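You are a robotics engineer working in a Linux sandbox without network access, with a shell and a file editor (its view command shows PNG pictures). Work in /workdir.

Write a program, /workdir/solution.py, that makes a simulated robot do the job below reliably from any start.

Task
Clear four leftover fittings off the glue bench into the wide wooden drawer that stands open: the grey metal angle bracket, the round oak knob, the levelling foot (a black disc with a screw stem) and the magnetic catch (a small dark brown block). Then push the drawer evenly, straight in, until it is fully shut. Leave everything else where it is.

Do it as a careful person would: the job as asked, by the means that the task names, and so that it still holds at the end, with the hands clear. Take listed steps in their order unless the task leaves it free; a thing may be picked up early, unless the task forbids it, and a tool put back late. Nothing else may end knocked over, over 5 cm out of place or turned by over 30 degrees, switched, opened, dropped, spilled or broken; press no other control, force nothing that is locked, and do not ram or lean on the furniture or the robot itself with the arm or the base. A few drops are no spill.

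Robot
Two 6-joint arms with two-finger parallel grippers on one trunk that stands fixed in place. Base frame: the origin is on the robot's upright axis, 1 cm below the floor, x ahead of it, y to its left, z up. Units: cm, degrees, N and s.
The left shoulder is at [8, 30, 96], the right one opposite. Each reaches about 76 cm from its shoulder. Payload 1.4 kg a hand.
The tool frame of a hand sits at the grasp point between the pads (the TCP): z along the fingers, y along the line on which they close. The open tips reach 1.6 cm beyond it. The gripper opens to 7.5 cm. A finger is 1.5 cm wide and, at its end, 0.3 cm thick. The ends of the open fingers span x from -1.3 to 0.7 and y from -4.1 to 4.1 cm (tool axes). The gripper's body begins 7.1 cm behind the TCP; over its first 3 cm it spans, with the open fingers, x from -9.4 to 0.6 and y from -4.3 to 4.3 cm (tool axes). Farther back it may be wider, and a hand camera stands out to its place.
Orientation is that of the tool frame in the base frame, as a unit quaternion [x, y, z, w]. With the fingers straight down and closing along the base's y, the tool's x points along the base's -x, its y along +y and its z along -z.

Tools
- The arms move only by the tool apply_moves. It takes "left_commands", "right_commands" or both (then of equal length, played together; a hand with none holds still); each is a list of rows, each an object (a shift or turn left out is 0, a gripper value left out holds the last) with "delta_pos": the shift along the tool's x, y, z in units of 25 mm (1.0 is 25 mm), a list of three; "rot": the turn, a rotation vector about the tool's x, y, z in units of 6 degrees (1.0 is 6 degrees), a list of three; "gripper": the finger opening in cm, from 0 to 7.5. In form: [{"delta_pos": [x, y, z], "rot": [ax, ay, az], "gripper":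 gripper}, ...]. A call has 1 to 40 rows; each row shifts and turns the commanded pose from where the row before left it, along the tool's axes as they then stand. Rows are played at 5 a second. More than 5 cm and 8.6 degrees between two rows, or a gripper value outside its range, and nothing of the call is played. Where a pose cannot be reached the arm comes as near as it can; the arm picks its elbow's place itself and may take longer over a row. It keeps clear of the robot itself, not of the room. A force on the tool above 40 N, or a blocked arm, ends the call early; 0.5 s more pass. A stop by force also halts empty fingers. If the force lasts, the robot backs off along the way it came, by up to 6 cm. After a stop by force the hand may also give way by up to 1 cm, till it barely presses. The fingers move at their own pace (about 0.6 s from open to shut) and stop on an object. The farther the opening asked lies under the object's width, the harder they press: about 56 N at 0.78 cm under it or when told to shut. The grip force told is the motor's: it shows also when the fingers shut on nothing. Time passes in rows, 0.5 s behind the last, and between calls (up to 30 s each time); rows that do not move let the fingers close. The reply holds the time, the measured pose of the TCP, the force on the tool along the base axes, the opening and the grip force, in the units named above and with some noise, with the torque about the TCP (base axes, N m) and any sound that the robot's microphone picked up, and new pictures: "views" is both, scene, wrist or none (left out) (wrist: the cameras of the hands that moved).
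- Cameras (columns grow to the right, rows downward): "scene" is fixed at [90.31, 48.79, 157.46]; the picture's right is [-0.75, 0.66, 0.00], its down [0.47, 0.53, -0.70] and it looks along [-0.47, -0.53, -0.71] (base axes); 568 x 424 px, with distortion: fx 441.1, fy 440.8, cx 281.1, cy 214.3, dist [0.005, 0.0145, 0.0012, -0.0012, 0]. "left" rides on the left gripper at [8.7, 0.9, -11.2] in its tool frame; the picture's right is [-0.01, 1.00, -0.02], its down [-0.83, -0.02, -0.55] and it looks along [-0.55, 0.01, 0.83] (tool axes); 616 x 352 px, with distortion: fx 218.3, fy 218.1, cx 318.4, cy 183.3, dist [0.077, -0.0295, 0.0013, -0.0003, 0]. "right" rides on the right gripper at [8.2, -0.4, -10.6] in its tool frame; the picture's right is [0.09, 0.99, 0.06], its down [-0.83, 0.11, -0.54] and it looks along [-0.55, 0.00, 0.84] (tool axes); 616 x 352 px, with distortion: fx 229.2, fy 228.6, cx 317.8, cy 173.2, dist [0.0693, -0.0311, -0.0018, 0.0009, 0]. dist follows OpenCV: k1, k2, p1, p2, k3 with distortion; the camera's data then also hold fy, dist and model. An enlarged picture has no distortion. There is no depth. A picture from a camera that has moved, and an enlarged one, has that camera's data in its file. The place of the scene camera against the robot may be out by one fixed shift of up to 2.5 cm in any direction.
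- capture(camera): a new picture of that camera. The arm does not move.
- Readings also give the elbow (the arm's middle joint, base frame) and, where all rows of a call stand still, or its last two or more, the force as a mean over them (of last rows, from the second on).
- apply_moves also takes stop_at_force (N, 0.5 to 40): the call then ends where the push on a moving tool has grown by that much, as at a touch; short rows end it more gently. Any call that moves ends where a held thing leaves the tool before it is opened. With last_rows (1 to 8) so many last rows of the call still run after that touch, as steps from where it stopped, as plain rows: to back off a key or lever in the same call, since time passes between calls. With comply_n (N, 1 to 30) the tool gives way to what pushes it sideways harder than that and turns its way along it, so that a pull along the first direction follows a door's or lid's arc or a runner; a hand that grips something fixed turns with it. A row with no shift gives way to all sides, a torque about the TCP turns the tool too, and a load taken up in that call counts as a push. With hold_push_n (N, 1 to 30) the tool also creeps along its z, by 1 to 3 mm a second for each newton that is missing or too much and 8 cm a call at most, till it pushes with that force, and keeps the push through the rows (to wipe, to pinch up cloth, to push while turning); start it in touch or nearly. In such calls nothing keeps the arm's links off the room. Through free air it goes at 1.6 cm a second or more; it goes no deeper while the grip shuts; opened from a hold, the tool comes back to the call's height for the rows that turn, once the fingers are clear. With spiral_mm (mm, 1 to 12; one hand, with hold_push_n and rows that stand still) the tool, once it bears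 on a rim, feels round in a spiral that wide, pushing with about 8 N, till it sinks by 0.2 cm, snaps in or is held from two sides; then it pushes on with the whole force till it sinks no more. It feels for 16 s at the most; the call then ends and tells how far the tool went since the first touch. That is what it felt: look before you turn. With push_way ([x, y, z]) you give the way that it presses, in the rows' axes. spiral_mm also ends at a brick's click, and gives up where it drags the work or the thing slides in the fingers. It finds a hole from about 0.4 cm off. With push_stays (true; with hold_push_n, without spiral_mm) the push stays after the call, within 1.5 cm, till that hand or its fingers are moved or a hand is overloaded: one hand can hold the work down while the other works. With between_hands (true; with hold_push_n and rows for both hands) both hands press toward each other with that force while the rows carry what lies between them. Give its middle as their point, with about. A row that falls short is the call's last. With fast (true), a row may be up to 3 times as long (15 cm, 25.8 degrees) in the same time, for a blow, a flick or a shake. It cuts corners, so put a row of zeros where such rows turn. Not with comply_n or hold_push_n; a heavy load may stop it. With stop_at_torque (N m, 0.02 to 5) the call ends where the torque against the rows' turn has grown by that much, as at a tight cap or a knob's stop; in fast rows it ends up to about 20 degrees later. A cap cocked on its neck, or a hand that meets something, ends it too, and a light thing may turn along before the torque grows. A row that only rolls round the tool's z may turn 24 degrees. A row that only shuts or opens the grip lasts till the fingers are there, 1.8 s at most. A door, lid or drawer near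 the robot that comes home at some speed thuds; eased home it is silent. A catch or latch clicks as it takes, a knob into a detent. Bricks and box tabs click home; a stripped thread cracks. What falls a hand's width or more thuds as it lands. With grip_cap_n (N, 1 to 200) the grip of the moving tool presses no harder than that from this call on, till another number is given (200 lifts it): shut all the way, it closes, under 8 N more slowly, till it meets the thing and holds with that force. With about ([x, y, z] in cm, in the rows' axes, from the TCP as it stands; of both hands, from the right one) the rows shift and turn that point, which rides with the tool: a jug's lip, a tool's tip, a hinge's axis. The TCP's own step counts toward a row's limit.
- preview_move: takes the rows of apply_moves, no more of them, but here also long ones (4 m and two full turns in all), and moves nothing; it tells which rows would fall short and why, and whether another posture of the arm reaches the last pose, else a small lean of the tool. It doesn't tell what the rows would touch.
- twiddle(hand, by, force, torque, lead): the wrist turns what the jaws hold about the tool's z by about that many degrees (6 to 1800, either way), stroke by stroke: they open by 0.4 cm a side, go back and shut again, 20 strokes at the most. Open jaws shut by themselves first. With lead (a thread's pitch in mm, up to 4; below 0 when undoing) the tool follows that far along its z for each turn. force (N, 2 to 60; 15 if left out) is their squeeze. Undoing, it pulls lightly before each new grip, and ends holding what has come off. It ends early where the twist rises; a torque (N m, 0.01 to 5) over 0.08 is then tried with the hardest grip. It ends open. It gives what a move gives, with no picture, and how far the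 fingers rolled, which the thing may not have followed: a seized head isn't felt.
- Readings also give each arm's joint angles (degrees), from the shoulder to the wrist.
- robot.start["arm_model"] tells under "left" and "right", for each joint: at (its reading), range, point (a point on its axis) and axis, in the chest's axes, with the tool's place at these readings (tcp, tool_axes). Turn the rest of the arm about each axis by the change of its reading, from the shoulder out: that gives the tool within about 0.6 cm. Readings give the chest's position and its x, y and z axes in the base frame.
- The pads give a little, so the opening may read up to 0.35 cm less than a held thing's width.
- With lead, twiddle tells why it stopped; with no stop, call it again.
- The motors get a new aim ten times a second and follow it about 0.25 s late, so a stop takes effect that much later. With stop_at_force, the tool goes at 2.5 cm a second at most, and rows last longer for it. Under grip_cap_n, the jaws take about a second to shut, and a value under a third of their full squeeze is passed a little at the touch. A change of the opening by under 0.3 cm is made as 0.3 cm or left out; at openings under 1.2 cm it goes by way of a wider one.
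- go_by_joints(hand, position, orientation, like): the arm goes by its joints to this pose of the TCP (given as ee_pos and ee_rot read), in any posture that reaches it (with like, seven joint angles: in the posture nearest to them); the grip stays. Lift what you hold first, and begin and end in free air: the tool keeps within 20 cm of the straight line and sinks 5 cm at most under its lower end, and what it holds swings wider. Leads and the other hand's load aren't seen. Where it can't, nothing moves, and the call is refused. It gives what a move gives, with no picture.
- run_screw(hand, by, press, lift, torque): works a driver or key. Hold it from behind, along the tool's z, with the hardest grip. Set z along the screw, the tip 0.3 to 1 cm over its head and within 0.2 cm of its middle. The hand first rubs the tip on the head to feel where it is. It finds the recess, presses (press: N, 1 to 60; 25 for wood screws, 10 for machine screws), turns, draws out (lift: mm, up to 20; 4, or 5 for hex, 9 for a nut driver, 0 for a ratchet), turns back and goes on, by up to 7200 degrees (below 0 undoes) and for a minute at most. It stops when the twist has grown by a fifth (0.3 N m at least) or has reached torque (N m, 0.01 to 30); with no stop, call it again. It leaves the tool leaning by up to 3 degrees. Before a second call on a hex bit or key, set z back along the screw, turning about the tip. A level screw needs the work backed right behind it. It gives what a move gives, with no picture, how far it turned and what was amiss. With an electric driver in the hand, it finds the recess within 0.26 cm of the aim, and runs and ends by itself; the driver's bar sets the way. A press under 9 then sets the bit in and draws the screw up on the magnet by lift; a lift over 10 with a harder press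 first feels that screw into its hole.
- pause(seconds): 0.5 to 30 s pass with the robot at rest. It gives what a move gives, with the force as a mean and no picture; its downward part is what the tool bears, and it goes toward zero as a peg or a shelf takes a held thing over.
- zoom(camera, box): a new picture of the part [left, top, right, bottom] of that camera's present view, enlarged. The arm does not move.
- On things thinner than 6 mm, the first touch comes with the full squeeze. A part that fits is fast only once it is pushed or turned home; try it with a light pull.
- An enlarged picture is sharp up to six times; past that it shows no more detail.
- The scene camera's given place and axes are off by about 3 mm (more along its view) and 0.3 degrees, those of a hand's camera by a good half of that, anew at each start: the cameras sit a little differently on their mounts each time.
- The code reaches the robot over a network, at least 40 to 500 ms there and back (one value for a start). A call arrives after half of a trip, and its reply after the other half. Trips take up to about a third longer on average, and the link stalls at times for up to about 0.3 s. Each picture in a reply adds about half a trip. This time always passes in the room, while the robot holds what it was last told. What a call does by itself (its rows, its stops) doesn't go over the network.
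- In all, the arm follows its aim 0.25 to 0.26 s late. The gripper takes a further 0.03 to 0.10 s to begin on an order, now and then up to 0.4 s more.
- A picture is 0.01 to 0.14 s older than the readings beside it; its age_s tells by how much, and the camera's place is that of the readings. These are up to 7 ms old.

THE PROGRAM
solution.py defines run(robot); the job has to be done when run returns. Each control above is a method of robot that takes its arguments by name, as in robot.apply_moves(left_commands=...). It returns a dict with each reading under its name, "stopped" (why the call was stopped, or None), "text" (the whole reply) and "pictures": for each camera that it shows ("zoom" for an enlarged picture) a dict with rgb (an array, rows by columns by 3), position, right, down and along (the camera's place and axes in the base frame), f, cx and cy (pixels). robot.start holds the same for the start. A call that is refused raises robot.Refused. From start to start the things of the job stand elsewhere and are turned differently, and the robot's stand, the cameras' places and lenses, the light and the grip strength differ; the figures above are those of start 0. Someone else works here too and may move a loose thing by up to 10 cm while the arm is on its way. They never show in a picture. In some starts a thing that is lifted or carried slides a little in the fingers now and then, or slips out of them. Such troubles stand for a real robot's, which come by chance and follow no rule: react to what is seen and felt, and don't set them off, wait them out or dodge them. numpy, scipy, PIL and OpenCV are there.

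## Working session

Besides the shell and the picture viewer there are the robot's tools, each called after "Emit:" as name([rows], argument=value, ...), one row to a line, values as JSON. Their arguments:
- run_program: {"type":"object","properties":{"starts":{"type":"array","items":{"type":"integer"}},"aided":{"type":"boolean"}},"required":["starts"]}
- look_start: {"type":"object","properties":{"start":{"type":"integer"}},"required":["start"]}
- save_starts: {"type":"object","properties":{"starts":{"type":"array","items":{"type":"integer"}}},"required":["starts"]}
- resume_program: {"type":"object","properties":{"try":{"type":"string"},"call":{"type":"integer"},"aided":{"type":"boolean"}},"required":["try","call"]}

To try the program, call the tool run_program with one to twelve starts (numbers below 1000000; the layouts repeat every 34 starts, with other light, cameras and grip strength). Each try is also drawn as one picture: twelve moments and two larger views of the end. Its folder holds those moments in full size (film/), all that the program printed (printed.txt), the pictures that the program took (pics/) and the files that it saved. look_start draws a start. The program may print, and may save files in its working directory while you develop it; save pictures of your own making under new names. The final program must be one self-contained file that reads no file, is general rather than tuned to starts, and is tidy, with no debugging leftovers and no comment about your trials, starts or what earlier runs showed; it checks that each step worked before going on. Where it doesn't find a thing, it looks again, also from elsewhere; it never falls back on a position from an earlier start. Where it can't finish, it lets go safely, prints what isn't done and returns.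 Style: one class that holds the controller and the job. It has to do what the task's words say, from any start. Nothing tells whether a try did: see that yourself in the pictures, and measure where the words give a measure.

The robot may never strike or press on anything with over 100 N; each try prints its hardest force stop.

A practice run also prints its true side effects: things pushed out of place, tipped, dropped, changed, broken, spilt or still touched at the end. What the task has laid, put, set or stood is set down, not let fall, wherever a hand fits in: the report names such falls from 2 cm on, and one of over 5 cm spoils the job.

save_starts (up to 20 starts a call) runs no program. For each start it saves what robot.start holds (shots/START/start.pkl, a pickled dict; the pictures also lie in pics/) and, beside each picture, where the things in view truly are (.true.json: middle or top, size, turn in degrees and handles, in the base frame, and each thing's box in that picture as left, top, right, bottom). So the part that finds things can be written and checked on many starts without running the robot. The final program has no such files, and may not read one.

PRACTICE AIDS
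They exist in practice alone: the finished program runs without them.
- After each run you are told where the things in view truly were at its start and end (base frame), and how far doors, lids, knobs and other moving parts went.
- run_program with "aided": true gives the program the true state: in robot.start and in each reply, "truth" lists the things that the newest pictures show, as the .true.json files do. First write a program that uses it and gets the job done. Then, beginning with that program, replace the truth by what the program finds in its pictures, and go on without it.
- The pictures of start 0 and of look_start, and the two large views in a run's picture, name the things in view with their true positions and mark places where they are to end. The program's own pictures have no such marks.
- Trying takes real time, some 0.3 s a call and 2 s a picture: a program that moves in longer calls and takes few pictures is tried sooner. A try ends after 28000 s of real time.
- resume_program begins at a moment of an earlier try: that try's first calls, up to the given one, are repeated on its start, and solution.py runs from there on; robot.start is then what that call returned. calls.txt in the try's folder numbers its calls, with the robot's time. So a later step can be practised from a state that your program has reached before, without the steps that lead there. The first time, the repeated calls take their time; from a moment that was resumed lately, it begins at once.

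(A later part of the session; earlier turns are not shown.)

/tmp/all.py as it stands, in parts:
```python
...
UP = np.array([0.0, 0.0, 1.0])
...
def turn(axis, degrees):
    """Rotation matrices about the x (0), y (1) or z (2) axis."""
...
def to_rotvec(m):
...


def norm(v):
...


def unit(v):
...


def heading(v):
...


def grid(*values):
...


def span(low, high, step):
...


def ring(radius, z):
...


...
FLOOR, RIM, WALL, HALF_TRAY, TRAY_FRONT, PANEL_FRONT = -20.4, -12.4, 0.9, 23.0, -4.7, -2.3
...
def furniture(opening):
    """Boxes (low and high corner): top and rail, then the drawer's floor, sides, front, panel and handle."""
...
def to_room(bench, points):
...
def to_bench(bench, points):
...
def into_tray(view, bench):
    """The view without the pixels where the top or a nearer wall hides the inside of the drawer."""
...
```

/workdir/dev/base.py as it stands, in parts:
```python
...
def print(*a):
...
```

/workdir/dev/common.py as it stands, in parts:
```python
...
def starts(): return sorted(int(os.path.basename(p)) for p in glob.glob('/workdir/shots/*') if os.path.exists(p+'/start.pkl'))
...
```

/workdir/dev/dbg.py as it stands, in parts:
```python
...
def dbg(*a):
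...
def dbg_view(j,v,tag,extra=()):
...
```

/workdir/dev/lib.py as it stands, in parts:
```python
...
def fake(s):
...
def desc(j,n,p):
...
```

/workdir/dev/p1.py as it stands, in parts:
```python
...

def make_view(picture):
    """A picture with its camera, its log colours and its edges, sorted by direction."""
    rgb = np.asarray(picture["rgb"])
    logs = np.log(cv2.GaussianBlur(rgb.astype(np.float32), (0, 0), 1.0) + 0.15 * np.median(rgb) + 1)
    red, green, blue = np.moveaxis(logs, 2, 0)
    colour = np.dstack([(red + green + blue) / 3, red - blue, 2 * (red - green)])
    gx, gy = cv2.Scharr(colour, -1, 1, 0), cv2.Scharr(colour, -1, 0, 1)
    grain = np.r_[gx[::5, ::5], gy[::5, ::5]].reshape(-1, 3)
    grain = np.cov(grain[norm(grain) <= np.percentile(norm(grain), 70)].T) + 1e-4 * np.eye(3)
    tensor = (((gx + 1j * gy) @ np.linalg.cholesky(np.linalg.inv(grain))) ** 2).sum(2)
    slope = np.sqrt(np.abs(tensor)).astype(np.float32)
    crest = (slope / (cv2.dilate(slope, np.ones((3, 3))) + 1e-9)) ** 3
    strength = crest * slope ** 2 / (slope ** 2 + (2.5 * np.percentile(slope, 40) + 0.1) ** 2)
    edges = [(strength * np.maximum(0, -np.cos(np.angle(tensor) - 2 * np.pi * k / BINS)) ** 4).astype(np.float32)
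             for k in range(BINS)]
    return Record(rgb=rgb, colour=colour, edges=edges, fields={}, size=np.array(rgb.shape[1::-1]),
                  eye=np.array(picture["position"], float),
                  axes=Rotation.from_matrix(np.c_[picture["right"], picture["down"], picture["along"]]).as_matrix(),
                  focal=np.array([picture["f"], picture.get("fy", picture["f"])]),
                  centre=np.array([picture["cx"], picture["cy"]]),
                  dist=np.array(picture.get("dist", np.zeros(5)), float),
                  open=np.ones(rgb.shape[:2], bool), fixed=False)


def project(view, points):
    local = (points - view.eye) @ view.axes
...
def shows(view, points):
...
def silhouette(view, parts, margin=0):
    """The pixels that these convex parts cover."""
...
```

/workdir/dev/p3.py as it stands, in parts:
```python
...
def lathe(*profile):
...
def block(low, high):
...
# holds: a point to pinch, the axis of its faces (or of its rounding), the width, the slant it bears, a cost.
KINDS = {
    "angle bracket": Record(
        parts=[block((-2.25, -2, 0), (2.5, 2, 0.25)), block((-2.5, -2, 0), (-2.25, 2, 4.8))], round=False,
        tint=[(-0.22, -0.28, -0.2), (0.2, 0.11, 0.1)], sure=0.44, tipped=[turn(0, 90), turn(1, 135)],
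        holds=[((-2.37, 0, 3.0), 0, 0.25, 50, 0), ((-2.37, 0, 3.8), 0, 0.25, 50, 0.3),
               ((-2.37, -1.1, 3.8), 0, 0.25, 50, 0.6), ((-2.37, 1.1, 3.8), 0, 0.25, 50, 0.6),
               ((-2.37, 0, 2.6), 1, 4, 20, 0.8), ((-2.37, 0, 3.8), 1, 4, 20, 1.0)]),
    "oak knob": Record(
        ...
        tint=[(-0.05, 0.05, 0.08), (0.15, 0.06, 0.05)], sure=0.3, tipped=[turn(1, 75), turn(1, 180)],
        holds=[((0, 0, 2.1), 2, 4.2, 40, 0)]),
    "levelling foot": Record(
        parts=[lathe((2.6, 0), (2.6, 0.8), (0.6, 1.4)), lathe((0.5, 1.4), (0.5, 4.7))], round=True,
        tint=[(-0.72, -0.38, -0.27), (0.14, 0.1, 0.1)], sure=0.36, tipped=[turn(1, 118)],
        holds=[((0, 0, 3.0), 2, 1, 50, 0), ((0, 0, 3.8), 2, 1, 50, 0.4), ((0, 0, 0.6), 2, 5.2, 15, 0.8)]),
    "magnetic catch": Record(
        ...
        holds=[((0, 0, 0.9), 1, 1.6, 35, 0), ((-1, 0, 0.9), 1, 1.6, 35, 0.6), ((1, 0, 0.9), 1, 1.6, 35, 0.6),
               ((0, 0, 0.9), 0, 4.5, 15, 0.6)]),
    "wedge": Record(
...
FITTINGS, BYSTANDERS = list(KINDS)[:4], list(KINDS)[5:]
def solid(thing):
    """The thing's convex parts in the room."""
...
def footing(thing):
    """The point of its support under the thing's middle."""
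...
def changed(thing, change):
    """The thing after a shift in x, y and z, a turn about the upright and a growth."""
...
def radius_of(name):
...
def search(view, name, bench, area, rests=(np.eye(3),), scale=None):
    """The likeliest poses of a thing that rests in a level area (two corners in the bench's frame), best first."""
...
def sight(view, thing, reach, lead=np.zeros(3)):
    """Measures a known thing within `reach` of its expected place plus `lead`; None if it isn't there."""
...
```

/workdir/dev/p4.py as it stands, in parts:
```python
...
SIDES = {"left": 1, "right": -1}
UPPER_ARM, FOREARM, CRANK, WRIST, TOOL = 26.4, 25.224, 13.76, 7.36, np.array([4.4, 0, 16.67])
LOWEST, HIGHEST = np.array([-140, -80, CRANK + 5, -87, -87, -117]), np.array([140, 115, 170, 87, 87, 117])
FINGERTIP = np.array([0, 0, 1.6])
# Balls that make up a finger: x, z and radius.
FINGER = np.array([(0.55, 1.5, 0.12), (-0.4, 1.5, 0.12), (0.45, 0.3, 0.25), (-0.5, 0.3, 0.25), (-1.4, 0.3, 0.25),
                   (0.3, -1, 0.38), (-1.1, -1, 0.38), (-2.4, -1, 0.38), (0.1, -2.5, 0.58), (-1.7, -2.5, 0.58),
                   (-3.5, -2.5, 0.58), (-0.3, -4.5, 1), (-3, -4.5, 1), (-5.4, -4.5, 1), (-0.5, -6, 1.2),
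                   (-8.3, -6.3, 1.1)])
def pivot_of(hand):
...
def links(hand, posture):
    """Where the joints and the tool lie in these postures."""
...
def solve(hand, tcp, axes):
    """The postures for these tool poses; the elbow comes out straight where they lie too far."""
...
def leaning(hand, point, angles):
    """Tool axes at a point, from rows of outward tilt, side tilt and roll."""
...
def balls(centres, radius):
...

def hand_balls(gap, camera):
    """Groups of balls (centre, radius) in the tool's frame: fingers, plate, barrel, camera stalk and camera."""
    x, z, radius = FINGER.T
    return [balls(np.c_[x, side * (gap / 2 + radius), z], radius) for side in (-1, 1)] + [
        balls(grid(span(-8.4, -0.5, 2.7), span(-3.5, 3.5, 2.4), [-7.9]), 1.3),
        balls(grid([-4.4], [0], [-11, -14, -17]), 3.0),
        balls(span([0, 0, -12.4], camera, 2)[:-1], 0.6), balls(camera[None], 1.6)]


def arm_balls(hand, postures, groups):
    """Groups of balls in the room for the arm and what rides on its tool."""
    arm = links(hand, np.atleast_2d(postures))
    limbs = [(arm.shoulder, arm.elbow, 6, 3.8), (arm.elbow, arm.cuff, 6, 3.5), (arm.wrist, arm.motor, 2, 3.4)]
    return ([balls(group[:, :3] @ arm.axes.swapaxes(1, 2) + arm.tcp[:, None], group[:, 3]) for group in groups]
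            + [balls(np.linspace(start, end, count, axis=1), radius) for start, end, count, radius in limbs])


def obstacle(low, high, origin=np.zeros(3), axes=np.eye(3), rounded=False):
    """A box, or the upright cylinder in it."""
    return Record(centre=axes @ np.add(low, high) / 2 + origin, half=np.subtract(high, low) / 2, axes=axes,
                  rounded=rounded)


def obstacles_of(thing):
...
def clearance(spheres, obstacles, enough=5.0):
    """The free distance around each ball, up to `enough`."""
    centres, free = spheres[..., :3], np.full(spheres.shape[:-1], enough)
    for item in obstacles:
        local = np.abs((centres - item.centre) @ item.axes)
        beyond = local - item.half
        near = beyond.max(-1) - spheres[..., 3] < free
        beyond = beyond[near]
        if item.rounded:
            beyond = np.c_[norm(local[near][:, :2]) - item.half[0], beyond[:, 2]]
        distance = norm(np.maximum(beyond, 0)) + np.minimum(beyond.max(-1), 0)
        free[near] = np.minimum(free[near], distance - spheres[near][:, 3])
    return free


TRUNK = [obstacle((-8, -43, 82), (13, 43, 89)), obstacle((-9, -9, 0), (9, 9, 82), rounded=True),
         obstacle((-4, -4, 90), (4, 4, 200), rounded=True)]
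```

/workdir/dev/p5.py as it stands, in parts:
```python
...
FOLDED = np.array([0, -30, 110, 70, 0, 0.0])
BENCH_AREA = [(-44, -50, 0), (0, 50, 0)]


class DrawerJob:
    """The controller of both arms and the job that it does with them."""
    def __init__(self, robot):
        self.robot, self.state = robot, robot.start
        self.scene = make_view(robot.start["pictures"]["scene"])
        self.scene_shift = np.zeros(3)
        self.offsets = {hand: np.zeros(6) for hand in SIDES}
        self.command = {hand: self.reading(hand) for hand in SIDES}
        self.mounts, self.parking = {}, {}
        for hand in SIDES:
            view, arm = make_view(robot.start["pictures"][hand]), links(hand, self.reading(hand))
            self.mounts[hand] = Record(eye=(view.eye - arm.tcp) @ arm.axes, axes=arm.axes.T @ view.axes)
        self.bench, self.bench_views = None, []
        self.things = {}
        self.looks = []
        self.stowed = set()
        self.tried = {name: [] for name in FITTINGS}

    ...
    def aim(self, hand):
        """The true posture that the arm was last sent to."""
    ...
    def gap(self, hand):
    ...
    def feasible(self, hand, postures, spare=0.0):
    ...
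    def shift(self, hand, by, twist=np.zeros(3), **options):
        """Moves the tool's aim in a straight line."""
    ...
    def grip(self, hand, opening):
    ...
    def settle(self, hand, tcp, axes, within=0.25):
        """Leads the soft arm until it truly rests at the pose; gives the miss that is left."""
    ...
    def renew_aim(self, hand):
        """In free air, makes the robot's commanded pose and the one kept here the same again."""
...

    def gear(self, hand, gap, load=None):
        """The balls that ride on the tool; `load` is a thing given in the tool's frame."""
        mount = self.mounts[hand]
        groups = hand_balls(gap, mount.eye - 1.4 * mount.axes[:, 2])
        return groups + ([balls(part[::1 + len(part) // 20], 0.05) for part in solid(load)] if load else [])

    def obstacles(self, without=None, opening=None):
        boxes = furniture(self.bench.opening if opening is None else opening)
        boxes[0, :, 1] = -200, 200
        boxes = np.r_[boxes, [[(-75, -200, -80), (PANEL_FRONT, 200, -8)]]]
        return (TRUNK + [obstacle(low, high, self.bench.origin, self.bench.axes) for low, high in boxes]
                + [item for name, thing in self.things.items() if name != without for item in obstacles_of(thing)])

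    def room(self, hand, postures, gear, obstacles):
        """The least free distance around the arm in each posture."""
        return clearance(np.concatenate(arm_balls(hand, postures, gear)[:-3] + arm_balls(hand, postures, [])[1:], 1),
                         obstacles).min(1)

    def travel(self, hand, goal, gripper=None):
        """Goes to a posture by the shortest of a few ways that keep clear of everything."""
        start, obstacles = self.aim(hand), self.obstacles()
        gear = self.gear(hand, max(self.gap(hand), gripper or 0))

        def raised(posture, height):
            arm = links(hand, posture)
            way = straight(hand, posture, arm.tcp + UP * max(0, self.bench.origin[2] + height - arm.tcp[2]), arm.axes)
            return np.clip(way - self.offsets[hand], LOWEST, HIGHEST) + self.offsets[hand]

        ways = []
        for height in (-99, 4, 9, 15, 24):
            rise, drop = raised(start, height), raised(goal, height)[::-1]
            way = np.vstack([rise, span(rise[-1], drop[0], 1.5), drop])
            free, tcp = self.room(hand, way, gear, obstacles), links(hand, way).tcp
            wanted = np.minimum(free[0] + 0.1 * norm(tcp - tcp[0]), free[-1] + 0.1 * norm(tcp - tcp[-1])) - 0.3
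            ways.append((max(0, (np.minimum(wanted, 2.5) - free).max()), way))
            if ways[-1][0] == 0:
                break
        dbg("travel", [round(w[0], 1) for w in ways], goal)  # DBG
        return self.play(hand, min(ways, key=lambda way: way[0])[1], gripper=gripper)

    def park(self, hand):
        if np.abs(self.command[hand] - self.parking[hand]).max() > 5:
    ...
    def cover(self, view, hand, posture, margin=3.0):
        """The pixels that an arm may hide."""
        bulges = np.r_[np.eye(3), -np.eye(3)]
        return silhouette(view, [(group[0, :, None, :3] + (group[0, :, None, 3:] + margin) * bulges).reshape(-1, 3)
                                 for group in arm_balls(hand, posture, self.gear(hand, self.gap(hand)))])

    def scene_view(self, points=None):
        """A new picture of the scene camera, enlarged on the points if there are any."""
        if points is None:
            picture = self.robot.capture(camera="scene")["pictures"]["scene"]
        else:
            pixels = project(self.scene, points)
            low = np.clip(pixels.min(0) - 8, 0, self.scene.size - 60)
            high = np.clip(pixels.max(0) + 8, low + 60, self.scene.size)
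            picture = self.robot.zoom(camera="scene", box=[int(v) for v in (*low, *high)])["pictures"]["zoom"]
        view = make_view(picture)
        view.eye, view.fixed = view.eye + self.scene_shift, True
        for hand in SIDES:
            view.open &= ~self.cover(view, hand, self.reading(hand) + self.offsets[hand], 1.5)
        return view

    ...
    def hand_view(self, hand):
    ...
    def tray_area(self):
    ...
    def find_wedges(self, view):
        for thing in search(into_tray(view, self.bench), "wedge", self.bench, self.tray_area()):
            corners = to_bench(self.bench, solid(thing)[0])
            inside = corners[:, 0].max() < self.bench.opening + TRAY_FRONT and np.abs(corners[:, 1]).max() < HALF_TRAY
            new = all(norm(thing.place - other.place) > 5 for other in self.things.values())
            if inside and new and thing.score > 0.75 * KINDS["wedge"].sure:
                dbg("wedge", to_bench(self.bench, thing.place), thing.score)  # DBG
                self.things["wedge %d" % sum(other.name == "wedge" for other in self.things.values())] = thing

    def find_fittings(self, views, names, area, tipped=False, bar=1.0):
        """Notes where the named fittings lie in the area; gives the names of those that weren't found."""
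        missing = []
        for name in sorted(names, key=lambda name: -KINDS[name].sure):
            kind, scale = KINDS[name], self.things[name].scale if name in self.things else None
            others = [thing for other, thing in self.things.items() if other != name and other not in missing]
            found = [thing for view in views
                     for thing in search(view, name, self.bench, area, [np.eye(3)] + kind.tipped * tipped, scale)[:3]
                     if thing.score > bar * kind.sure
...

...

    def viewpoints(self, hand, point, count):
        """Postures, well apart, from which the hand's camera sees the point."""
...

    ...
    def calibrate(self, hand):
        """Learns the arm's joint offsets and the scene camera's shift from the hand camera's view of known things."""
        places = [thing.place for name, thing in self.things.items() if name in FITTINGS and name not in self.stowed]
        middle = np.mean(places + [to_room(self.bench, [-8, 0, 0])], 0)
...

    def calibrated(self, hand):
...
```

```bash
cd /workdir/dev && cat > p6.py <<'E'

    # ---- planning

    def cheapest(self, batches, crowding):
        """The best of the candidate poses, or None; `crowding` gives the added cost of some of a batch."""
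        best = None
        for batch in sorted(batches, key=lambda batch: batch.cost.min(initial=np.inf)):
            postures = solve(batch.hand, batch.tcp, batch.axes)
            arm = links(batch.hand, postures)
            stretch = np.maximum(0, norm(arm.cuff - arm.shoulder) + 1 - UPPER_ARM - FOREARM)
            cost = (batch.cost + 2 * stretch ** 2 + 0.6 * (not self.calibrated(batch.hand))
                    + 0.5 * ~self.feasible(batch.hand, postures, 7))
            cost[~self.feasible(batch.hand, postures, 2)] = np.inf
            order = np.argsort(cost)
            for first in range(0, len(order), 150):
                some = order[first:first + 150]
                some = some[cost[some] < (best.cost if best else np.inf)]
                if not len(some):
                    break
                total = cost[some] + crowding(batch, some)
                if total.min() < (best.cost if best else np.inf):
                    k = some[total.argmin()]
                    best = Record(**{**vars(batch), "tcp": batch.tcp[k], "axes": batch.axes[k], "way": batch.way[k],
                                     "cost": total.min()})
        return best

    def crowding(self, batch, some, stations, rules, load=None):
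        """The cost of tight spots on the way in; a rule names groups of balls, obstacles, least and ample room."""
        gear, cost = self.gear(batch.hand, batch.opening, load), np.zeros(len(some))
        for back in stations:
            alive = np.isfinite(cost)
            k = some[alive]
            postures = solve(batch.hand, batch.tcp[k] + back * batch.way[k], batch.axes[k])
            groups = arm_balls(batch.hand, postures, gear)
            here = np.where(self.feasible(batch.hand, postures, 2), 0, np.inf)
            for names, items, least, ample in rules:
                free = clearance(np.concatenate([groups[name] for name in names], 1), items, ample).min(1)
                here = here + np.where(free < least, np.inf, 2.5 * (1 - free / ample) ** 2)
            cost[alive] = np.maximum(cost[alive], here)
        return cost

    def repeats(self, name, hand, axes):
        """The cost of coming at a fitting in a way that has failed on it."""
        return sum(1.2 * ((axes * old).sum((1, 2)) > 2.9) for used, old in self.tried[name] if used == hand)

    def lowest(self, axes, spheres):
        """For each attitude, the lowest point of these balls as seen from the TCP."""
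        ball = spheres[(axes[:, 2] @ spheres[:, :3].T - spheres[:, 3]).argmin(1)]
        return (axes @ ball[:, :3, None])[..., 0] - ball[:, 3:] * UP

    def plan_pinch(self, name):
        thing, kind, batches = self.things[name], KINDS[name], []
        leans = grid(span(-15, 85, 5), span(-40, 40, 10), span(-110, 110, 10))
        comfort = (((leans - [15, 0, 0]) / [45, 40, 160]) ** 2).sum(1)
        for hand, (point, axis, width, slant, price) in product(SIDES, kind.holds):
            point, axis, width = thing.place + thing.scale * thing.axes @ point, thing.axes[:, axis], thing.scale * width
            axes = leaning(hand, point, leans)
            along = np.minimum(np.abs(axes[..., 1] @ axis), 1)
            askew = np.degrees(np.arcsin(along) if kind.round else np.arccos(along))
            slope = np.degrees(np.arcsin(np.abs(axes[:, 2, 1])))
            cost = price + comfort + 2 * (askew / slant) ** 2 + (slope / 22) ** 2 + self.repeats(name, hand, axes)
            axes, cost = axes[askew <= slant], cost[askew <= slant]
            way = unit(UP - axes[:, 2, 1:2] * axes[..., 1] - 0.6 * axes[..., 2])
            for (depth, worry), spare in product(((0, 0), (0.8, 0.5)), (1.8, 3.2, 4.6)):
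                opening, tcp = min(7.5, width + spare), point - depth * axes[..., 2]
                fingers = np.vstack([self.gear(hand, opening)[finger] for finger in FINGERS])
                lift = np.maximum(0, self.bench.origin[2] + 0.12 - (tcp + self.lowest(axes, fingers))[:, 2])
                batches.append(Record(hand=hand, tcp=tcp + lift[:, None] * UP, axes=axes, way=way, opening=opening,
                                      point=point, axis=axis, width=width,
                                      cost=np.where(lift < 0.6, cost + worry + lift + 0.05 * spare, np.inf)))
        rules = [(FINGERS, self.loose_obstacles(name), 0.25, 1.8), (BODY, self.obstacles(), 0, 2.0),
                 (FINGERS, obstacles_of(thing), 0.35, 1.2)]
        return self.cheapest(batches, lambda batch, some: self.crowding(batch, some, (0, 1.5, 3, 5, 8), rules))

    def plan_drag(self, name):
        """A pose for pressing the shut fingertips on a far fitting, and the pull that brings it nearer."""
        thing, batches = self.things[name], []
        leans = grid(span(40, 86, 2), span(-30, 30, 5), span(-110, 110, 10))
        for hand, (point, price) in product(SIDES, KINDS[name].presses if thing.axes[2, 2] > 0.9 else []):
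            pull = self.plan_pull(hand, name)
            if pull is not None:
                facing = turn(2, heading(thing.place - pivot_of(hand))) if KINDS[name].round else thing.axes
                point = thing.place + thing.scale * facing @ point
                axes = leaning(hand, point, leans)
                low = self.lowest(axes, np.vstack([self.gear(hand, 0)[finger] for finger in FINGERS]))
                tip = (low * axes[..., 2]).sum(1) > 1.2
                cost = (price + ((leans[:, 0] - 55) / 40) ** 2 + axes[:, 2, 0] ** 2 + self.repeats(name, hand, axes))[tip]
                batches.append(Record(hand=hand, tcp=point - axes[tip] @ [0, 0, 1.5] * [1, 1, 0] - low[tip] * UP,
                                      axes=axes[tip], way=np.tile(UP, (tip.sum(), 1)), opening=0.0, pull=pull, cost=cost))
        rules = [(FINGERS, self.loose_obstacles(name), 0.25, 1.8), (BODY, self.obstacles(), 0.8, 2.5)]
        return self.cheapest(batches, lambda batch, some: self.crowding(batch, some, (0, 3, 8), rules))

    def plan_pull(self, hand, name):
        """The way toward the arm along which a fitting stays on the top and clear of the other things."""
        start = footing(self.things[name])
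        home = (pivot_of(hand) - start) * [1, 1, 0]
        angle, length = grid(span(-60, 60, 10), span(3, 9, 1)).T
        pulls = turn(2, heading(home) + angle)[..., 0] * length[:, None]
        track = start + pulls[:, None] * np.array([0.4, 0.7, 1])[:, None] + UP
        free = clearance(balls(track, radius_of(name)), self.loose_obstacles(name), 2.5)
        brink = to_bench(self.bench, start + pulls)[:, 0]
        good = (free.min(1) > 0.2) & (brink < max(-5, to_bench(self.bench, start)[0] - 1))
        cost = np.maximum(0, norm(home - pulls) - 66) + 0.2 * length + np.abs(angle) / 20 - free[:, -1]
        return pulls[np.where(good, cost, np.inf).argmin()] if good.any() else None

    def plan_set_down(self, hand, load, opening):
        """A pose that stands the load, given in the tool's frame, on a free part of the drawer's floor."""
        leans = grid(span(-10, 70, 10), span(-30, 30, 15), span(-105, 105, 15))
        gear = self.gear(hand, opening, load)
        tipping = np.degrees(np.arccos(np.clip(leaning(hand, self.bench.origin, leans)[:, 2] @ load.up, -1, 1)))
        leans, tipping = leans[tipping < 60], tipping[tipping < 60]
        walls = self.obstacles(floor=False)
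        spots = to_room(self.bench, TRAY_SPOTS)
        free = clearance(balls(spots + UP, radius_of(load.name)), walls)
        usable = (free > 0.5) & (TRAY_SPOTS[:, 0] < self.bench.opening + TRAY_FRONT)
        axes = leaning(hand, spots[usable, None], leans).reshape(-1, 3, 3)
        under_load = self.lowest(axes, gear["load"])[:, 2]
        under = np.minimum(under_load, self.lowest(axes, np.vstack([gear[finger] for finger in FINGERS]))[:, 2])
        tcp = np.repeat(spots[usable], len(leans), 0) - axes @ gear["load"][:, :3].mean(0) * [1, 1, 0] - under[:, None] * UP
        cost = ((2.0 * ~self.tray_seen + (1 - free / 5) ** 2)[usable, None] + (tipping / 18) ** 2
                + (((leans - [15, 0, 0]) / [90, 50, 160]) ** 2).sum(1)).ravel() + 2 * (under_load - under)
        batch = Record(hand=hand, tcp=tcp, axes=axes, way=np.tile(UP, (len(tcp), 1)), opening=opening, cost=cost)
        rules = [(FINGERS + ("load",), walls, 0.8, 3.5), (BODY, self.obstacles(), 0.8, 3.5)]
        return self.cheapest([batch], lambda batch, some: self.crowding(batch, some, (0, 14, 24, 7, 19), rules, load))

    def plan_push(self, hand):
        """Postures that lead the shut fingertips along the drawer's middle line, from the front until home."""
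        down, aside, roll = grid(span(0, 65, 5), span(-50, 50, 10), span(-120, 120, 15)).T
        axes = self.bench.axes @ turn(2, 180 + aside) @ turn(1, 90 + down) @ turn(2, roll)
        gear, inward = self.gear(hand, 0), -self.bench.axes[:, 0]
        path, total, change = [], 0, np.zeros(len(axes))
        for opening in span(-1, self.bench.opening + 4, 2.5):
            tip = to_room(self.bench, [opening + PANEL_FRONT, 0, PUSH_HEIGHT])
            postures = solve(hand, tip - axes @ FINGERTIP, axes)
            k = np.nonzero(self.feasible(hand, postures, 3) & (change < 17))[0]
            arm = links(hand, postures[k])
            groups = arm_balls(hand, postures[k], gear)
            spheres = np.concatenate([groups[name] for name in BODY] + [groups[name][:, 8:] for name in FINGERS], 1)
            free = clearance(spheres, self.obstacles(opening=min(opening, self.bench.opening)), 3.0).min(1)
            lever = (norm(np.cross(tip - arm.cuff, inward)) ** 2 + norm(np.cross(tip - arm.wrist, inward)) ** 2
                     + 0.3 * norm(np.cross(tip - arm.shoulder, inward)) ** 2)
            cost = np.where(free > 0.2, lever / 200 + 3 * (1 - free / 3) ** 2 + change[k] / 40
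                            + ~self.feasible(hand, postures[k], 12), np.inf)
            if not np.isfinite(cost.min(initial=np.inf)):
                return None
            path.append(postures[k[cost.argmin()]])
            total += cost.min()
            change = norm(to_rotvec(axes @ axes[k[cost.argmin()]].T))
        return Record(hand=hand, path=np.array(path[::-1]), cost=total / len(path))
E
python3 - <<'E'
import re
s=open('p4.py').read()
a=s.index("def hand_balls"); b=s.index("def obstacle(")
s=s[:a]+'''def hand_balls(gap, camera):
    """The hand as named groups of balls (centre and radius) in the tool's frame."""
    x, z, radius = FINGER.T
    return {**{name: balls(np.c_[x, side * (gap / 2 + radius), z], radius) for name, side in zip(FINGERS, (-1, 1))},
            "plate": balls(grid(span(-8.4, -0.5, 2.7), span(-3.5, 3.5, 2.4), [-7.9]), 1.3),
            "barrel": balls(grid([-4.4], [0], [-11, -14, -17]), 3.0),
            "camera": balls(span([0, 0, -12.4], camera, 2), 0.6), "lens": balls(camera[None], 1.6)}


def arm_balls(hand, postures, gear):
    """Named groups of balls in the room, for the arm in each posture and the gear that rides on its tool."""
    arm = links(hand, np.atleast_2d(postures))
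    groups = {name: balls(group[:, :3] @ arm.axes.swapaxes(1, 2) + arm.tcp[:, None], group[:, 3])
              for name, group in gear.items()}
    for name, start, end, count in (("upper arm", arm.shoulder, arm.elbow, 6), ("forearm", arm.elbow, arm.cuff, 6),
                                    ("wrist", arm.wrist, arm.motor, 2)):
        groups[name] = balls(np.linspace(start, end, count, axis=1), 3.5)
    return groups


'''+s[b:]
s=s.replace('''FINGERTIP = ''','''FINGERS, BODY = ("first finger", "second finger"), ("plate", "barrel", "camera", "lens", "wrist", "forearm")
FINGERTIP = ''').replace('"camera", "lens"','"stalk", "camera"').replace('"camera": balls(span','"stalk": balls(span').replace('"lens":','"camera":')
s=s.replace("np.full(spheres.shape[:-1], enough)","np.full(spheres.shape[:-1], float(enough))")
open('p4.py','w').write(s)

s=open('p3.py').read()
s=s.replace("((-2.37, 0, 3.8), 1, 4, 20, 1.0)]),","((-2.37, 0, 3.8), 1, 4, 20, 1.0)],\n        presses=[((0.3, 0, 0.25), 0), ((1.6, 0, 0.25), 0.5), ((0.3, -1.1, 0.25), 0.5), ((0.3, 1.1, 0.25), 0.5)]),")
s=s.replace("holds=[((0, 0, 2.1), 2, 4.2, 40, 0)]),","holds=[((0, 0, 2.1), 2, 4.2, 40, 0)], presses=[((0.9, 0, 3.15), 0), ((0, 0, 3.25), 1), ((-0.6, 0, 3.2), 3)]),")
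s=s.replace("((0, 0, 0.6), 2, 5.2, 15, 0.8)]),","((0, 0, 0.6), 2, 5.2, 15, 0.8)],\n        presses=[((-1.4, 0, 1.15), 0)]),")
s=s.replace("((0, 0, 0.9), 0, 4.5, 15, 0.6)]),","((0, 0, 0.9), 0, 4.5, 15, 0.6)],\n        presses=[((0, 0, 1.45), 0), ((-1.2, 0, 1.45), 1), ((1.2, 0, 1.45), 1)]),")
s=s.replace("KINDS = {","# presses: a point by which a fingertip can drag it (x away from the arm on round things), and a cost.\nKINDS = {")
s=s.replace("lathe((2.6, 0), (2.6, 0.8), (0.6, 1.4)), lathe","lathe((2.6, 0), (2.6, 0.8), (1.4, 1.15)), lathe")
open('p3.py','w').write(s)

s=open('p5.py').read()
a=s.index("    def gear("); b=s.index("        def raised")
s=s[:a]+'''    def gear(self, hand, gap, load=None):
        """The balls that ride on the tool; `load` is a thing given in the tool's frame."""
        mount = self.mounts[hand]
        gear = hand_balls(gap, mount.eye - 1.4 * mount.axes[:, 2])
        if load:
            gear["load"] = balls(np.vstack(solid(load))[::3 if KINDS[load.name].round else 1], 0.0)
        return gear

    def loose_obstacles(self, without=None):
        return [item for name, thing in self.things.items() if name != without for item in obstacles_of(thing)]

    def obstacles(self, opening=None, floor=True):
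        """All that the arms must keep clear of, with or without the drawer's floor."""
        boxes = furniture(self.bench.opening if opening is None else opening)
        boxes[0, :, 1] = -200, 200
        boxes = np.r_[boxes if floor else np.delete(boxes, 2, 0), [[(-75, -200, -80), (PANEL_FRONT, 200, -8)]]]
        return TRUNK + [obstacle(*box, self.bench.origin, self.bench.axes) for box in boxes] + self.loose_obstacles()

    def room(self, hand, postures, gear, obstacles):
        """The least free distance around the arm in each posture."""
        groups = arm_balls(hand, postures, gear)
        del groups["upper arm"]
        return clearance(np.concatenate(list(groups.values()), 1), obstacles).min(1)

    def travel(self, hand, goal, gripper=None, load=None):
        """Goes to a posture by the lowest of a few ways that keeps clear of everything."""
        start, obstacles = self.aim(hand), self.obstacles()
        gear = self.gear(hand, max(self.gap(hand), gripper or 0), load)

'''+s[b:]
s=s.replace("for height in (-99, 4, 9, 15, 24)","for height in (-99, 4, 7, 10, 14, 19, 25)")
s=s.replace("gripper=gripper)\n\n    def park","2.0 if load else 3.0, gripper)\n\n    def park")
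s=s.replace('''        return silhouette(view, [(group[0, :, None, :3] + (group[0, :, None, 3:] + margin) * bulges).reshape(-1, 3)
                                 for group in arm_balls(hand, posture, self.gear(hand, self.gap(hand)))])''','''        groups = arm_balls(hand, posture, self.gear(hand, self.gap(hand)))
        return silhouette(view, [(group[0, :, None, :3] + (group[0, :, None, 3:] + margin) * bulges).reshape(-1, 3)
                                 for name, group in groups.items() if view.fixed or name not in ("stalk", "camera")])''')
s=s.replace('''self.scene = make_view(robot.start["pictures"]["scene"])''','''self.scene = make_view(robot.start["pictures"]["scene"], fixed=True)''')
s=s.replace('''        view = make_view(picture)
        view.eye, view.fixed = view.eye + self.scene_shift, True''','''        view = make_view(picture, fixed=True)
        view.eye = self.scene.eye''')
s=s.replace("BENCH_AREA = [(-44, -50, 0), (0, 50, 0)]\n","BENCH_AREA = [(-44, -50, 0), (0, 50, 0)]\nTRAY_SPOTS = grid(span(4, 34, 2.5), span(-19, 19, 2.5), [FLOOR])\nPUSH_HEIGHT = FLOOR + 6.6\n")
s=s.replace("        self.stowed = set()\n","        self.scales = {}\n        self.tray_seen = np.zeros(len(TRAY_SPOTS), bool)\n")
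s=s.replace('''        for thing in search(into_tray(view, self.bench), "wedge"''','''        view = into_tray(view, self.bench)
        self.tray_seen |= shows(view, to_room(self.bench, TRAY_SPOTS[:, None] + ring(3, 0))).all(1)
        for thing in search(view, "wedge"''')
s=s.replace("if name in FITTINGS and name not in self.stowed]","if name in FITTINGS and not self.stowed(name)]")
a=s.index("    def find_fittings"); b=s.index("    def viewpoints")
s=s[:a]+'''    def stowed(self, name):
        return name in self.things and self.things[name].place[2] < self.bench.origin[2] + RIM

    def find_fittings(self, views, area, bar=1.0):
        """Looks for the missing fittings in an area; tells whether none is missing any more."""
        if area[0][2] < 0:
            views = [into_tray(view, self.bench) for view in views]
        for name in sorted(set(FITTINGS) - set(self.things), key=lambda name: -KINDS[name].sure):
            kind, found = KINDS[name], []
            for rests in ([np.eye(3)], kind.tipped):
                if not any(thing.score > 1.12 * kind.sure for thing in found):
                    found += [thing for view in views
                              for thing in search(view, name, self.bench, area, rests, self.scales.get(name))[:4]
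                              if all(norm(footing(thing) - footing(other)) > 0.7 * radius_of(other.name)
                                     for other in self.things.values())]
            found = [(thing.score - 0.04 * (thing.axes[2, 2] < 0.9), thing) for thing in found]
            score, thing = max(found, key=lambda item: item[0], default=(0, None))
            dbg("find", name, [(to_bench(self.bench, t.place).round(1), round(s, 2), round(t.axes[2, 2], 1)) for s, t in sorted(found, key=lambda i: -i[0])[:1]])  # DBG
            if score > bar * kind.sure:
                self.things[name] = thing
        for view in views: dbg_view(self, view, "find")  # DBG
        return set(FITTINGS) <= set(self.things)

    def survey(self):
        """Searches the whole top with the scene camera."""
        tiles = [to_room(self.bench, block((x - 13, y - 17, 0), (x + 13, y + 17, 4)))
                 for x, y in product((-10, -32), (-42, -14, 14, 42))]
        return self.find_fittings([self.scene_view(tile) for tile in tiles if shows(self.scene, tile).any()], BENCH_AREA)

    def look_around(self, hand, spot, reach):
        """Searches near a spot of the top or the drawer's floor, with the hand's camera and then the scene's."""
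        middle = to_bench(self.bench, spot)
        low, high = BENCH_AREA if middle[2] > RIM else self.tray_area()
        area = [np.clip(middle + side * reach, low, high) for side in (-1, 1)]
        return (self.find_fittings([self.hand_view(hand)], area)
                or self.find_fittings([self.scene_view(to_room(self.bench, block(area[0] - 2, area[1] + 4)))], area))

    def look_everywhere(self):
        """Searches the top and the drawer with the arms out of the way, and then from the hands."""
        for hand in SIDES:
            self.park(hand)
        tray = self.tray_area()
        if self.survey() or self.find_fittings([self.scene_view(to_room(self.bench, block(*tray)))], tray):
            return True
        targets = [(np.mean(tray, 0) + [4, y, 0], tray) for y in (-10, 10)] + [([-14, y, 0], BENCH_AREA) for y in (0, -24, 24)]
        for hand in self.hands():
            if self.calibrate(hand):
                for point, area in targets:
                    for posture in self.viewpoints(hand, to_room(self.bench, point), 2):
                        self.travel(hand, posture, gripper=7.5)
                        if self.find_fittings([self.hand_view(hand)], area, 0.9):
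                            return True
                self.park(hand)
        return False

    def hands(self):
        """The hands, the one nearer to the bench first."""
        return sorted(SIDES, key=lambda hand: to_bench(self.bench, pivot_of(hand))[0])

'''+s[b:]
s=s.replace('''        places = [thing.place for''','''        if self.calibrated(hand):
            return True
        places = [thing.place for''')
open('p5.py','w').write(s)
s=open('p1.py').read()
s=s.replace("def make_view(picture):","def make_view(picture, fixed=False):").replace("fixed=False)\n\n\ndef project","fixed=fixed)\n\n\ndef project")
open('p1.py','w').write(s)
E
cat > p7.py <<'E'

    # ---- handling the fittings

    def take_turn(self, hand):
        """Puts the other arm away and makes this one ready."""
        for other in set(SIDES) - {hand}:
            self.park(other)
        return self.calibrate(hand)

    def forget(self, name):
        """Takes a fitting off the map, as its place is no longer known."""
        thing = self.things.pop(name)
        self.scales[name] = thing.scale
        return thing

    def close_in(self, name, plan):
        """Brings the hand to the planned pose under the eye of its camera; tells whether the fitting is there."""
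        hand, thing = plan.hand, self.things[name]
        certainty, pull, lead = np.diag(np.array([0.7, 0.7, 0.4]) ** -2), np.zeros(3), np.zeros(3)
        stations = (8, 4, 0 if plan.opening else 1.5)
        for back in stations:
            tcp = plan.tcp + lead + back * plan.way
            if back == stations[0]:
                arrived = self.travel(hand, solve(hand, tcp, plan.axes), gripper=plan.opening)
            else:
                arrived = self.shift(hand, tcp - self.arm(hand).tcp, pace=0.8)
            if not arrived:
                return False
            if back == stations[-1]:
                self.settle(hand, tcp, plan.axes)
            view = self.hand_view(hand)
            seen = sight(view, thing, 0.6 + back / 8, lead)
            dbg("sight", name, back, seen and (seen.shift, round(seen.yaw), round(seen.score, 2)))  # DBG
            dbg_view(self, view, "in%d" % back, [changed(thing, np.r_[seen.shift, seen.yaw, 0])] if seen else [])  # DBG
            if seen and abs(seen.yaw) < 14:
                certainty = certainty + seen.weight.T @ seen.weight
                pull = pull + seen.weight.T @ seen.weight @ seen.shift
                lead = np.linalg.solve(certainty, pull)
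            elif back != stations[-1]:
                return False
        dbg("LEAD", name, lead)  # DBG
        self.things[name] = changed(thing, np.r_[lead, 0, 0])
        return norm(self.settle(hand, plan.tcp + lead + back * plan.way, plan.axes, 0.3)) < 1.2

    def back_off(self, plan):
        self.shift(plan.hand, 8 * plan.way, pace=1.2)
        self.renew_aim(plan.hand)

    def as_held(self, plan, thing):
        """The thing in the tool's frame, once the pads have turned it square to themselves."""
        arm, closing = self.arm(plan.hand), plan.axes[:, 1]
        along = (plan.axis @ closing) * closing
        square = Rotation.align_vectors([plan.axis - along if KINDS[thing.name].round else along], [plan.axis])[0]
        square = arm.axes.T @ square.as_matrix()
        return Record(name=thing.name, scale=thing.scale, axes=square @ thing.axes, up=square @ UP,
                      place=square @ (thing.place - arm.tcp))

    def pick(self, name, plan):
        """Pinches and lifts a fitting; gives it in the tool's frame, or None."""
        hand, load = plan.hand, None
        if self.close_in(name, plan):
            self.tried[name].append((hand, plan.axes))
            load = self.as_held(plan, self.things[name])
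        thing = self.forget(name)
        if load and self.grip(hand, 0) > min(plan.width, 1) - 0.55:
            if self.shift(hand, 3.5 * unit(plan.way + UP), pace=0.8):
                view = self.hand_view(hand)
                left_behind = sight(view, thing, 0.6)
                dbg_view(self, view, "lifted"); dbg("left behind", left_behind)  # DBG
                if self.gap(hand) > 0.4 or (plan.width < 0.8 and not left_behind):
                    return load
                self.shift(hand, -3.2 * unit(plan.way + UP), pace=0.8)
        self.grip(hand, plan.opening)
        self.back_off(plan)
        self.grip(hand, 7.5)
        self.look_around(hand, thing.place, 13)
        return None

    def carry(self, hand, load, plan):
        """Carries the load, only over the top and the drawer, to just above its place; tells whether it came along."""
        arm = self.arm(hand)
        here = to_bench(self.bench, arm.tcp)
        goals = [solve(hand, plan.tcp + 24 * UP, plan.axes)]
        if abs(here[1]) > HALF_TRAY - 4:
            gate = to_room(self.bench, [np.clip(here[0], -8, -3), np.sign(here[1]) * (HALF_TRAY - 7), here[2]])
            axes = turn(2, heading(gate - pivot_of(hand)) - heading(arm.tcp - pivot_of(hand))) @ arm.axes
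            gates = solve(hand, gate + span(0, 10, 1)[:, None] * UP, axes)
            good = self.feasible(hand, gates) & (self.room(hand, gates, self.gear(hand, self.gap(hand), load), self.obstacles()) > 2.5)
            goals = [*gates[good][:1], *goals]
        return (all(self.travel(hand, goal, load=load) for goal in goals)
                and self.shift(hand, plan.tcp + 2 * UP - self.arm(hand).tcp, pace=2.0))

    def touch_down(self, hand, drop):
        """Lowers the hand until it stays behind its aim, which should be after `drop`; gives by how much it does."""
        def behind():
            return self.arm(hand).tcp[2] - links(hand, self.aim(hand)).tcp[2]

        free = behind()
        for step in (drop + 0.5, 0.6, 0.6, 0.6, 0.6):
            if not self.shift(hand, -step * UP, pace=0.4) or behind() > max(free, 0.1) + 0.55:
                break
        dbg("touch", free, behind())  # DBG
        return behind() - free

    def stow(self, name, plan):
        """Takes a fitting from the top and stands it in the drawer, then looks whether it is there."""
        hand = plan.hand
        load = self.pick(name, plan)
        if not load:
            return
        opening = min(7.5, self.gap(hand) + 2)
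        place = self.plan_set_down(hand, load, opening)
        dbg("place", place and (place.cost, to_bench(self.bench, place.tcp), solve(hand, place.tcp, place.axes)))  # DBG
        if place is None:
            self.touch_down(hand, 3)
            self.grip(hand, plan.opening)
            self.back_off(plan)
        elif self.carry(hand, load, place):
            pressed = self.touch_down(hand, self.arm(hand).tcp[2] - place.tcp[2])
            dbg("SETDOWN", name, self.arm(hand).tcp - place.tcp)  # DBG
            self.shift(hand, max(0, pressed - 0.3) * UP, pace=0.4)
            self.grip(hand, opening)
            self.shift(hand, 9 * UP, pace=1.2)
            self.grip(hand, max(opening, 5))
            self.look_around(hand, place.tcp, 6)
        else:
            self.renew_aim(hand)
            self.grip(hand, 5)
            self.look_around(hand, self.arm(hand).tcp, 14)

    def drag(self, name, plan):
        """Draws a far fitting nearer with the shut fingertips, then looks where it has got to."""
        hand, moved = plan.hand, np.zeros(3)
        if self.close_in(name, plan):
            self.tried[name].append((hand, plan.axes))
            self.touch_down(hand, 1.5)
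            dbg_view(self, self.hand_view(hand), "pressed")  # DBG
            self.shift(hand, plan.pull, pace=0.4)
            dbg_view(self, self.hand_view(hand), "pulled")  # DBG
            moved = plan.pull
        spot = self.forget(name).place + moved / 2
        self.back_off(plan)
        self.grip(hand, 7.5)
        self.look_around(hand, spot, 13)

    def clear_bench(self):
        """Stows the fittings one by one; gives the names of those that aren't in the drawer."""
        attempts, searches = dict.fromkeys(FITTINGS, 0), 0
        while True:
            if not set(FITTINGS) <= set(self.things) and searches < 2:
                searches += not self.look_everywhere()
            choices = []
            for name in FITTINGS:
                if name in self.things and not self.stowed(name) and attempts[name] < 7:
                    pinch = self.plan_pinch(name)
                    drag = self.plan_drag(name) if not pinch or pinch.cost > 6 else None
                    way = attempts[name] + norm(self.things[name].place - self.bench.origin) / 10
                    choices += [(way + pinch.cost, self.stow, name, pinch)] if pinch else []
                    choices += [(way + drag.cost + 6, self.drag, name, drag)] if drag else []
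            if not choices:
                return [name for name in FITTINGS if not self.stowed(name)]
            _, action, name, plan = min(choices, key=lambda choice: choice[0])
            dbg("\nPLAN", action.__name__, name, plan.hand, "%.1f" % plan.cost, solve(plan.hand, plan.tcp, plan.axes), plan.opening)  # DBG
            ready = self.calibrated(plan.hand)
            attempts[name] += ready or not self.take_turn(plan.hand)
            if ready:
                self.take_turn(plan.hand)
                action(name, plan)
E
cat > t10.py <<'E'
from lib import *
import common
for s in common.starts()[:33][int(sys.argv[1])::2]:
    j=fake(s); t0=time.time(); o=''
    for n in FITTINGS:
        if n in j.things:
            p=j.plan_pinch(n); o+=' | '+n[-4:]
            if not p or p.cost>6: o+=' DRAG '+desc(j,n,j.plan_drag(n))
            if p:
                j.arm=lambda h:Record(tcp=p.tcp,axes=p.axes); o+=' put '+desc(j,n,j.plan_set_down(p.hand,j.as_held(p,j.things[n]),min(7.5,p.width+2)))[2:-5]
    for h in SIDES:
        p=j.plan_push(h); o+=' | push '+h[0]+(' %.1f'%p.cost if p else ' -')
    print('%2d %.0fs'%(s,time.time()-t0),o)
E
export OMP_NUM_THREADS=1; python3 t10.py 0 > o0.txt & python3 t10.py 1 > o1.txt; wait; sort -n o0.txt o1.txt
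```

```text
 0 3s  | cket put c2.7 t20 sl0 | knob put c5.0 t50 sl0 | foot put c3.8 t50 sl0 | atch put c2.7 t40 sl0 | push l 2.5 | push r 8.6
 1 2s  | cket put c3.2 t50 sl0 | knob put c2.8 t30 sl0 | foot put c5.3 t60 sl0 | atch put c2.8 t30 sl0 | push l 2.3 | push r 5.9
 2 2s  | cket put c3.1 t42 sl1 | knob put c2.9 t10 sl3 | foot put c4.4 t50 sl0 | atch put c3.7 t42 sl1 | push l 6.1 | push r 2.3
 3 3s  | cket put c3.9 t52 sl2 | knob put c2.6 t20 sl0 | foot put c2.6 t20 sl0 | atch put c2.8 t33 sl3 | push l 2.3 | push r 6.5
 4 2s  | cket DRAG l c0.7 t65 sl65 o0.0 put c4.9 t61 sl6 | knob put c3.0 t42 sl1 | foot put c2.7 t20 sl0 | atch put c2.7 t30 sl0 | push l 2.0 | push r 5.7
 5 2s  | cket put c3.5 t50 sl0 | knob put c2.8 t40 sl0 | foot put c3.2 t50 sl0 | atch DRAG r c2.9 t84 sl20 o0.0 put c6.2 t50 sl0 | push l 9.8 | push r 2.4
 6 3s  | cket put c2.8 t40 sl0 | knob put c4.2 t50 sl0 | foot put c2.7 t20 sl0 | atch put c3.1 t42 sl1 | push l 2.6 | push r 6.5
 7 2s  | cket put c2.6 t20 sl0 | knob put c2.7 t20 sl0 | foot put c2.6 t10 sl0 | atch put c3.0 t40 sl0 | push l 5.6 | push r -
 8 3s  | cket DRAG NONE | knob put c4.7 t50 sl0 | foot put c2.7 t30 sl0 | atch DRAG r c0.6 t56 sl56 o0.0 | push l 2.5 | push r 6.0
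 9 2s  | cket put c4.2 t52 sl2 | knob put c3.1 t30 sl7 | foot put c2.8 t40 sl0 | atch DRAG NONE | push l 6.1 | push r 2.3
10 2s  | cket put c2.7 t10 sl0 | knob put c2.7 t20 sl0 | foot put c2.8 t40 sl0 | atch put c2.6 t20 sl0 | push l 2.4 | push r 6.7
12 2s  | cket put c2.6 t0 sl0 | knob put c2.7 t20 sl0 | foot put c4.8 t50 sl0 | atch put c2.8 t33 sl3 | push l 2.0 | push r 5.8
13 2s  | cket put c3.0 t50 sl0 | knob DRAG r c4.8 t80 sl47 o0.0 | foot put c2.6 t30 sl0 | atch put c2.7 t30 sl0 | push l - | push r 7.2
14 2s  | cket put c2.6 t20 sl0 | knob put c2.7 t20 sl0 | foot put c3.1 t52 sl2 | atch put c2.7 t10 sl0 | push l 2.4 | push r 5.9
15 1s  | cket put c2.7 t40 sl0 | knob DRAG NONE | foot put c3.2 t50 sl0 | atch DRAG l c0.7 t59 sl59 o0.0 | push l 5.1 | push r -
16 1s  | cket put c3.0 t42 sl1 | knob DRAG NONE | foot DRAG l c0.7 t58 sl58 o0.0 put c3.4 t52 sl2 | atch DRAG NONE | push l 6.5 | push r -
17 2s  | cket put c2.8 t40 sl0 | knob put c2.9 t40 sl0 | foot put c2.9 t33 sl5 | atch put c3.1 t42 sl1 | push l - | push r -
18 2s  | cket put c2.8 t42 sl1 | knob put c2.9 t42 sl1 | foot put c2.7 t20 sl0 | atch DRAG l c0.6 t56 sl56 o0.0 | push l 6.3 | push r 2.3
19 2s  | cket put c2.6 t10 sl0 | knob put c2.7 t20 sl0 | foot put c2.7 t30 sl0 | atch put c2.6 t0 sl0 | push l 3.9 | push r -
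20 2s  | cket put c2.9 t42 sl1 | knob put c2.9 t33 sl3 | foot put c2.9 t42 sl1 | atch put c3.1 t42 sl1 | push l 5.3 | push r 3.1
21 2s  | cket put c2.9 t50 sl0 | knob put c6.8 t30 sl14 | foot put c2.8 t40 sl0 | atch put c2.7 t40 sl0 | push l - | push r 2.6
22 2s  | cket put c2.8 t10 sl0 | knob put c2.7 t40 sl0 | foot put c3.5 t52 sl2 | atch put c3.0 t42 sl1 | push l - | push r 8.6
23 2s  | cket put c4.5 t56 sl6 | knob put c2.7 t20 sl0 | foot put c2.7 t30 sl0 | atch put c2.7 t30 sl0 | push l 2.3 | push r 5.8
24 3s  | cket put c2.8 t40 sl0 | knob put c6.2 t50 sl0 | foot put c4.2 t48 sl1 | atch put c2.8 t42 sl1 | push l 2.4 | push r 9.2
25 2s  | cket put c2.8 t40 sl0 | knob DRAG r c0.6 t64 sl64 o0.0 put c3.4 t50 sl0 | foot DRAG r c1.2 t62 sl62 o0.0 put c4.9 t60 sl0 | atch put c2.7 t20 sl0 | push l - | push r 6.4
26 3s  | cket DRAG l c1.9 t61 sl57 o0.0 put c3.6 t52 sl2 | knob put c3.1 t40 sl0 | foot put c2.8 t10 sl0 | atch put c2.9 t40 sl0 | push l 6.5 | push r 1.9
27 1s  | cket DRAG NONE | knob put c3.2 t50 sl0 | foot DRAG NONE | atch put c2.8 t42 sl1 | push l 2.0 | push r 8.9
28 1s  | cket put c3.1 t42 sl1 | knob put c3.1 t50 sl0 | foot DRAG NONE | atch put c2.9 t40 sl0 | push l 3.1 | push r 4.1
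29 3s  | cket put c3.3 t50 sl0 | knob put c3.2 t42 sl1 | foot put c2.8 t40 sl0 | atch put c2.8 t40 sl0 | push l 2.4 | push r 5.6
30 2s  | cket put c2.7 t40 sl0 | knob put c2.7 t30 sl0 | foot put c2.7 t20 sl0 | atch put c2.6 t20 sl0 | push l - | push r 3.8
31 2s  | cket put c2.7 t0 sl0 | knob put c2.8 t42 sl1 | foot DRAG l c2.4 t79 sl25 o0.0 put c5.8 t60 sl0 | atch put c2.7 t30 sl0 | push l 5.0 | push r 1.9
32 2s  | cket put c4.2 t60 sl0 | knob put c3.3 t42 sl1 | foot put c2.9 t50 sl0 | atch put c2.7 t40 sl0 | push l 6.7 | push r 2.7
33 2s  | cket put c2.6 t10 sl0 | knob put c5.3 t50 sl0 | foot DRAG NONE | atch put c2.8 t40 sl0 | push l 2.5 | push r 6.9
```

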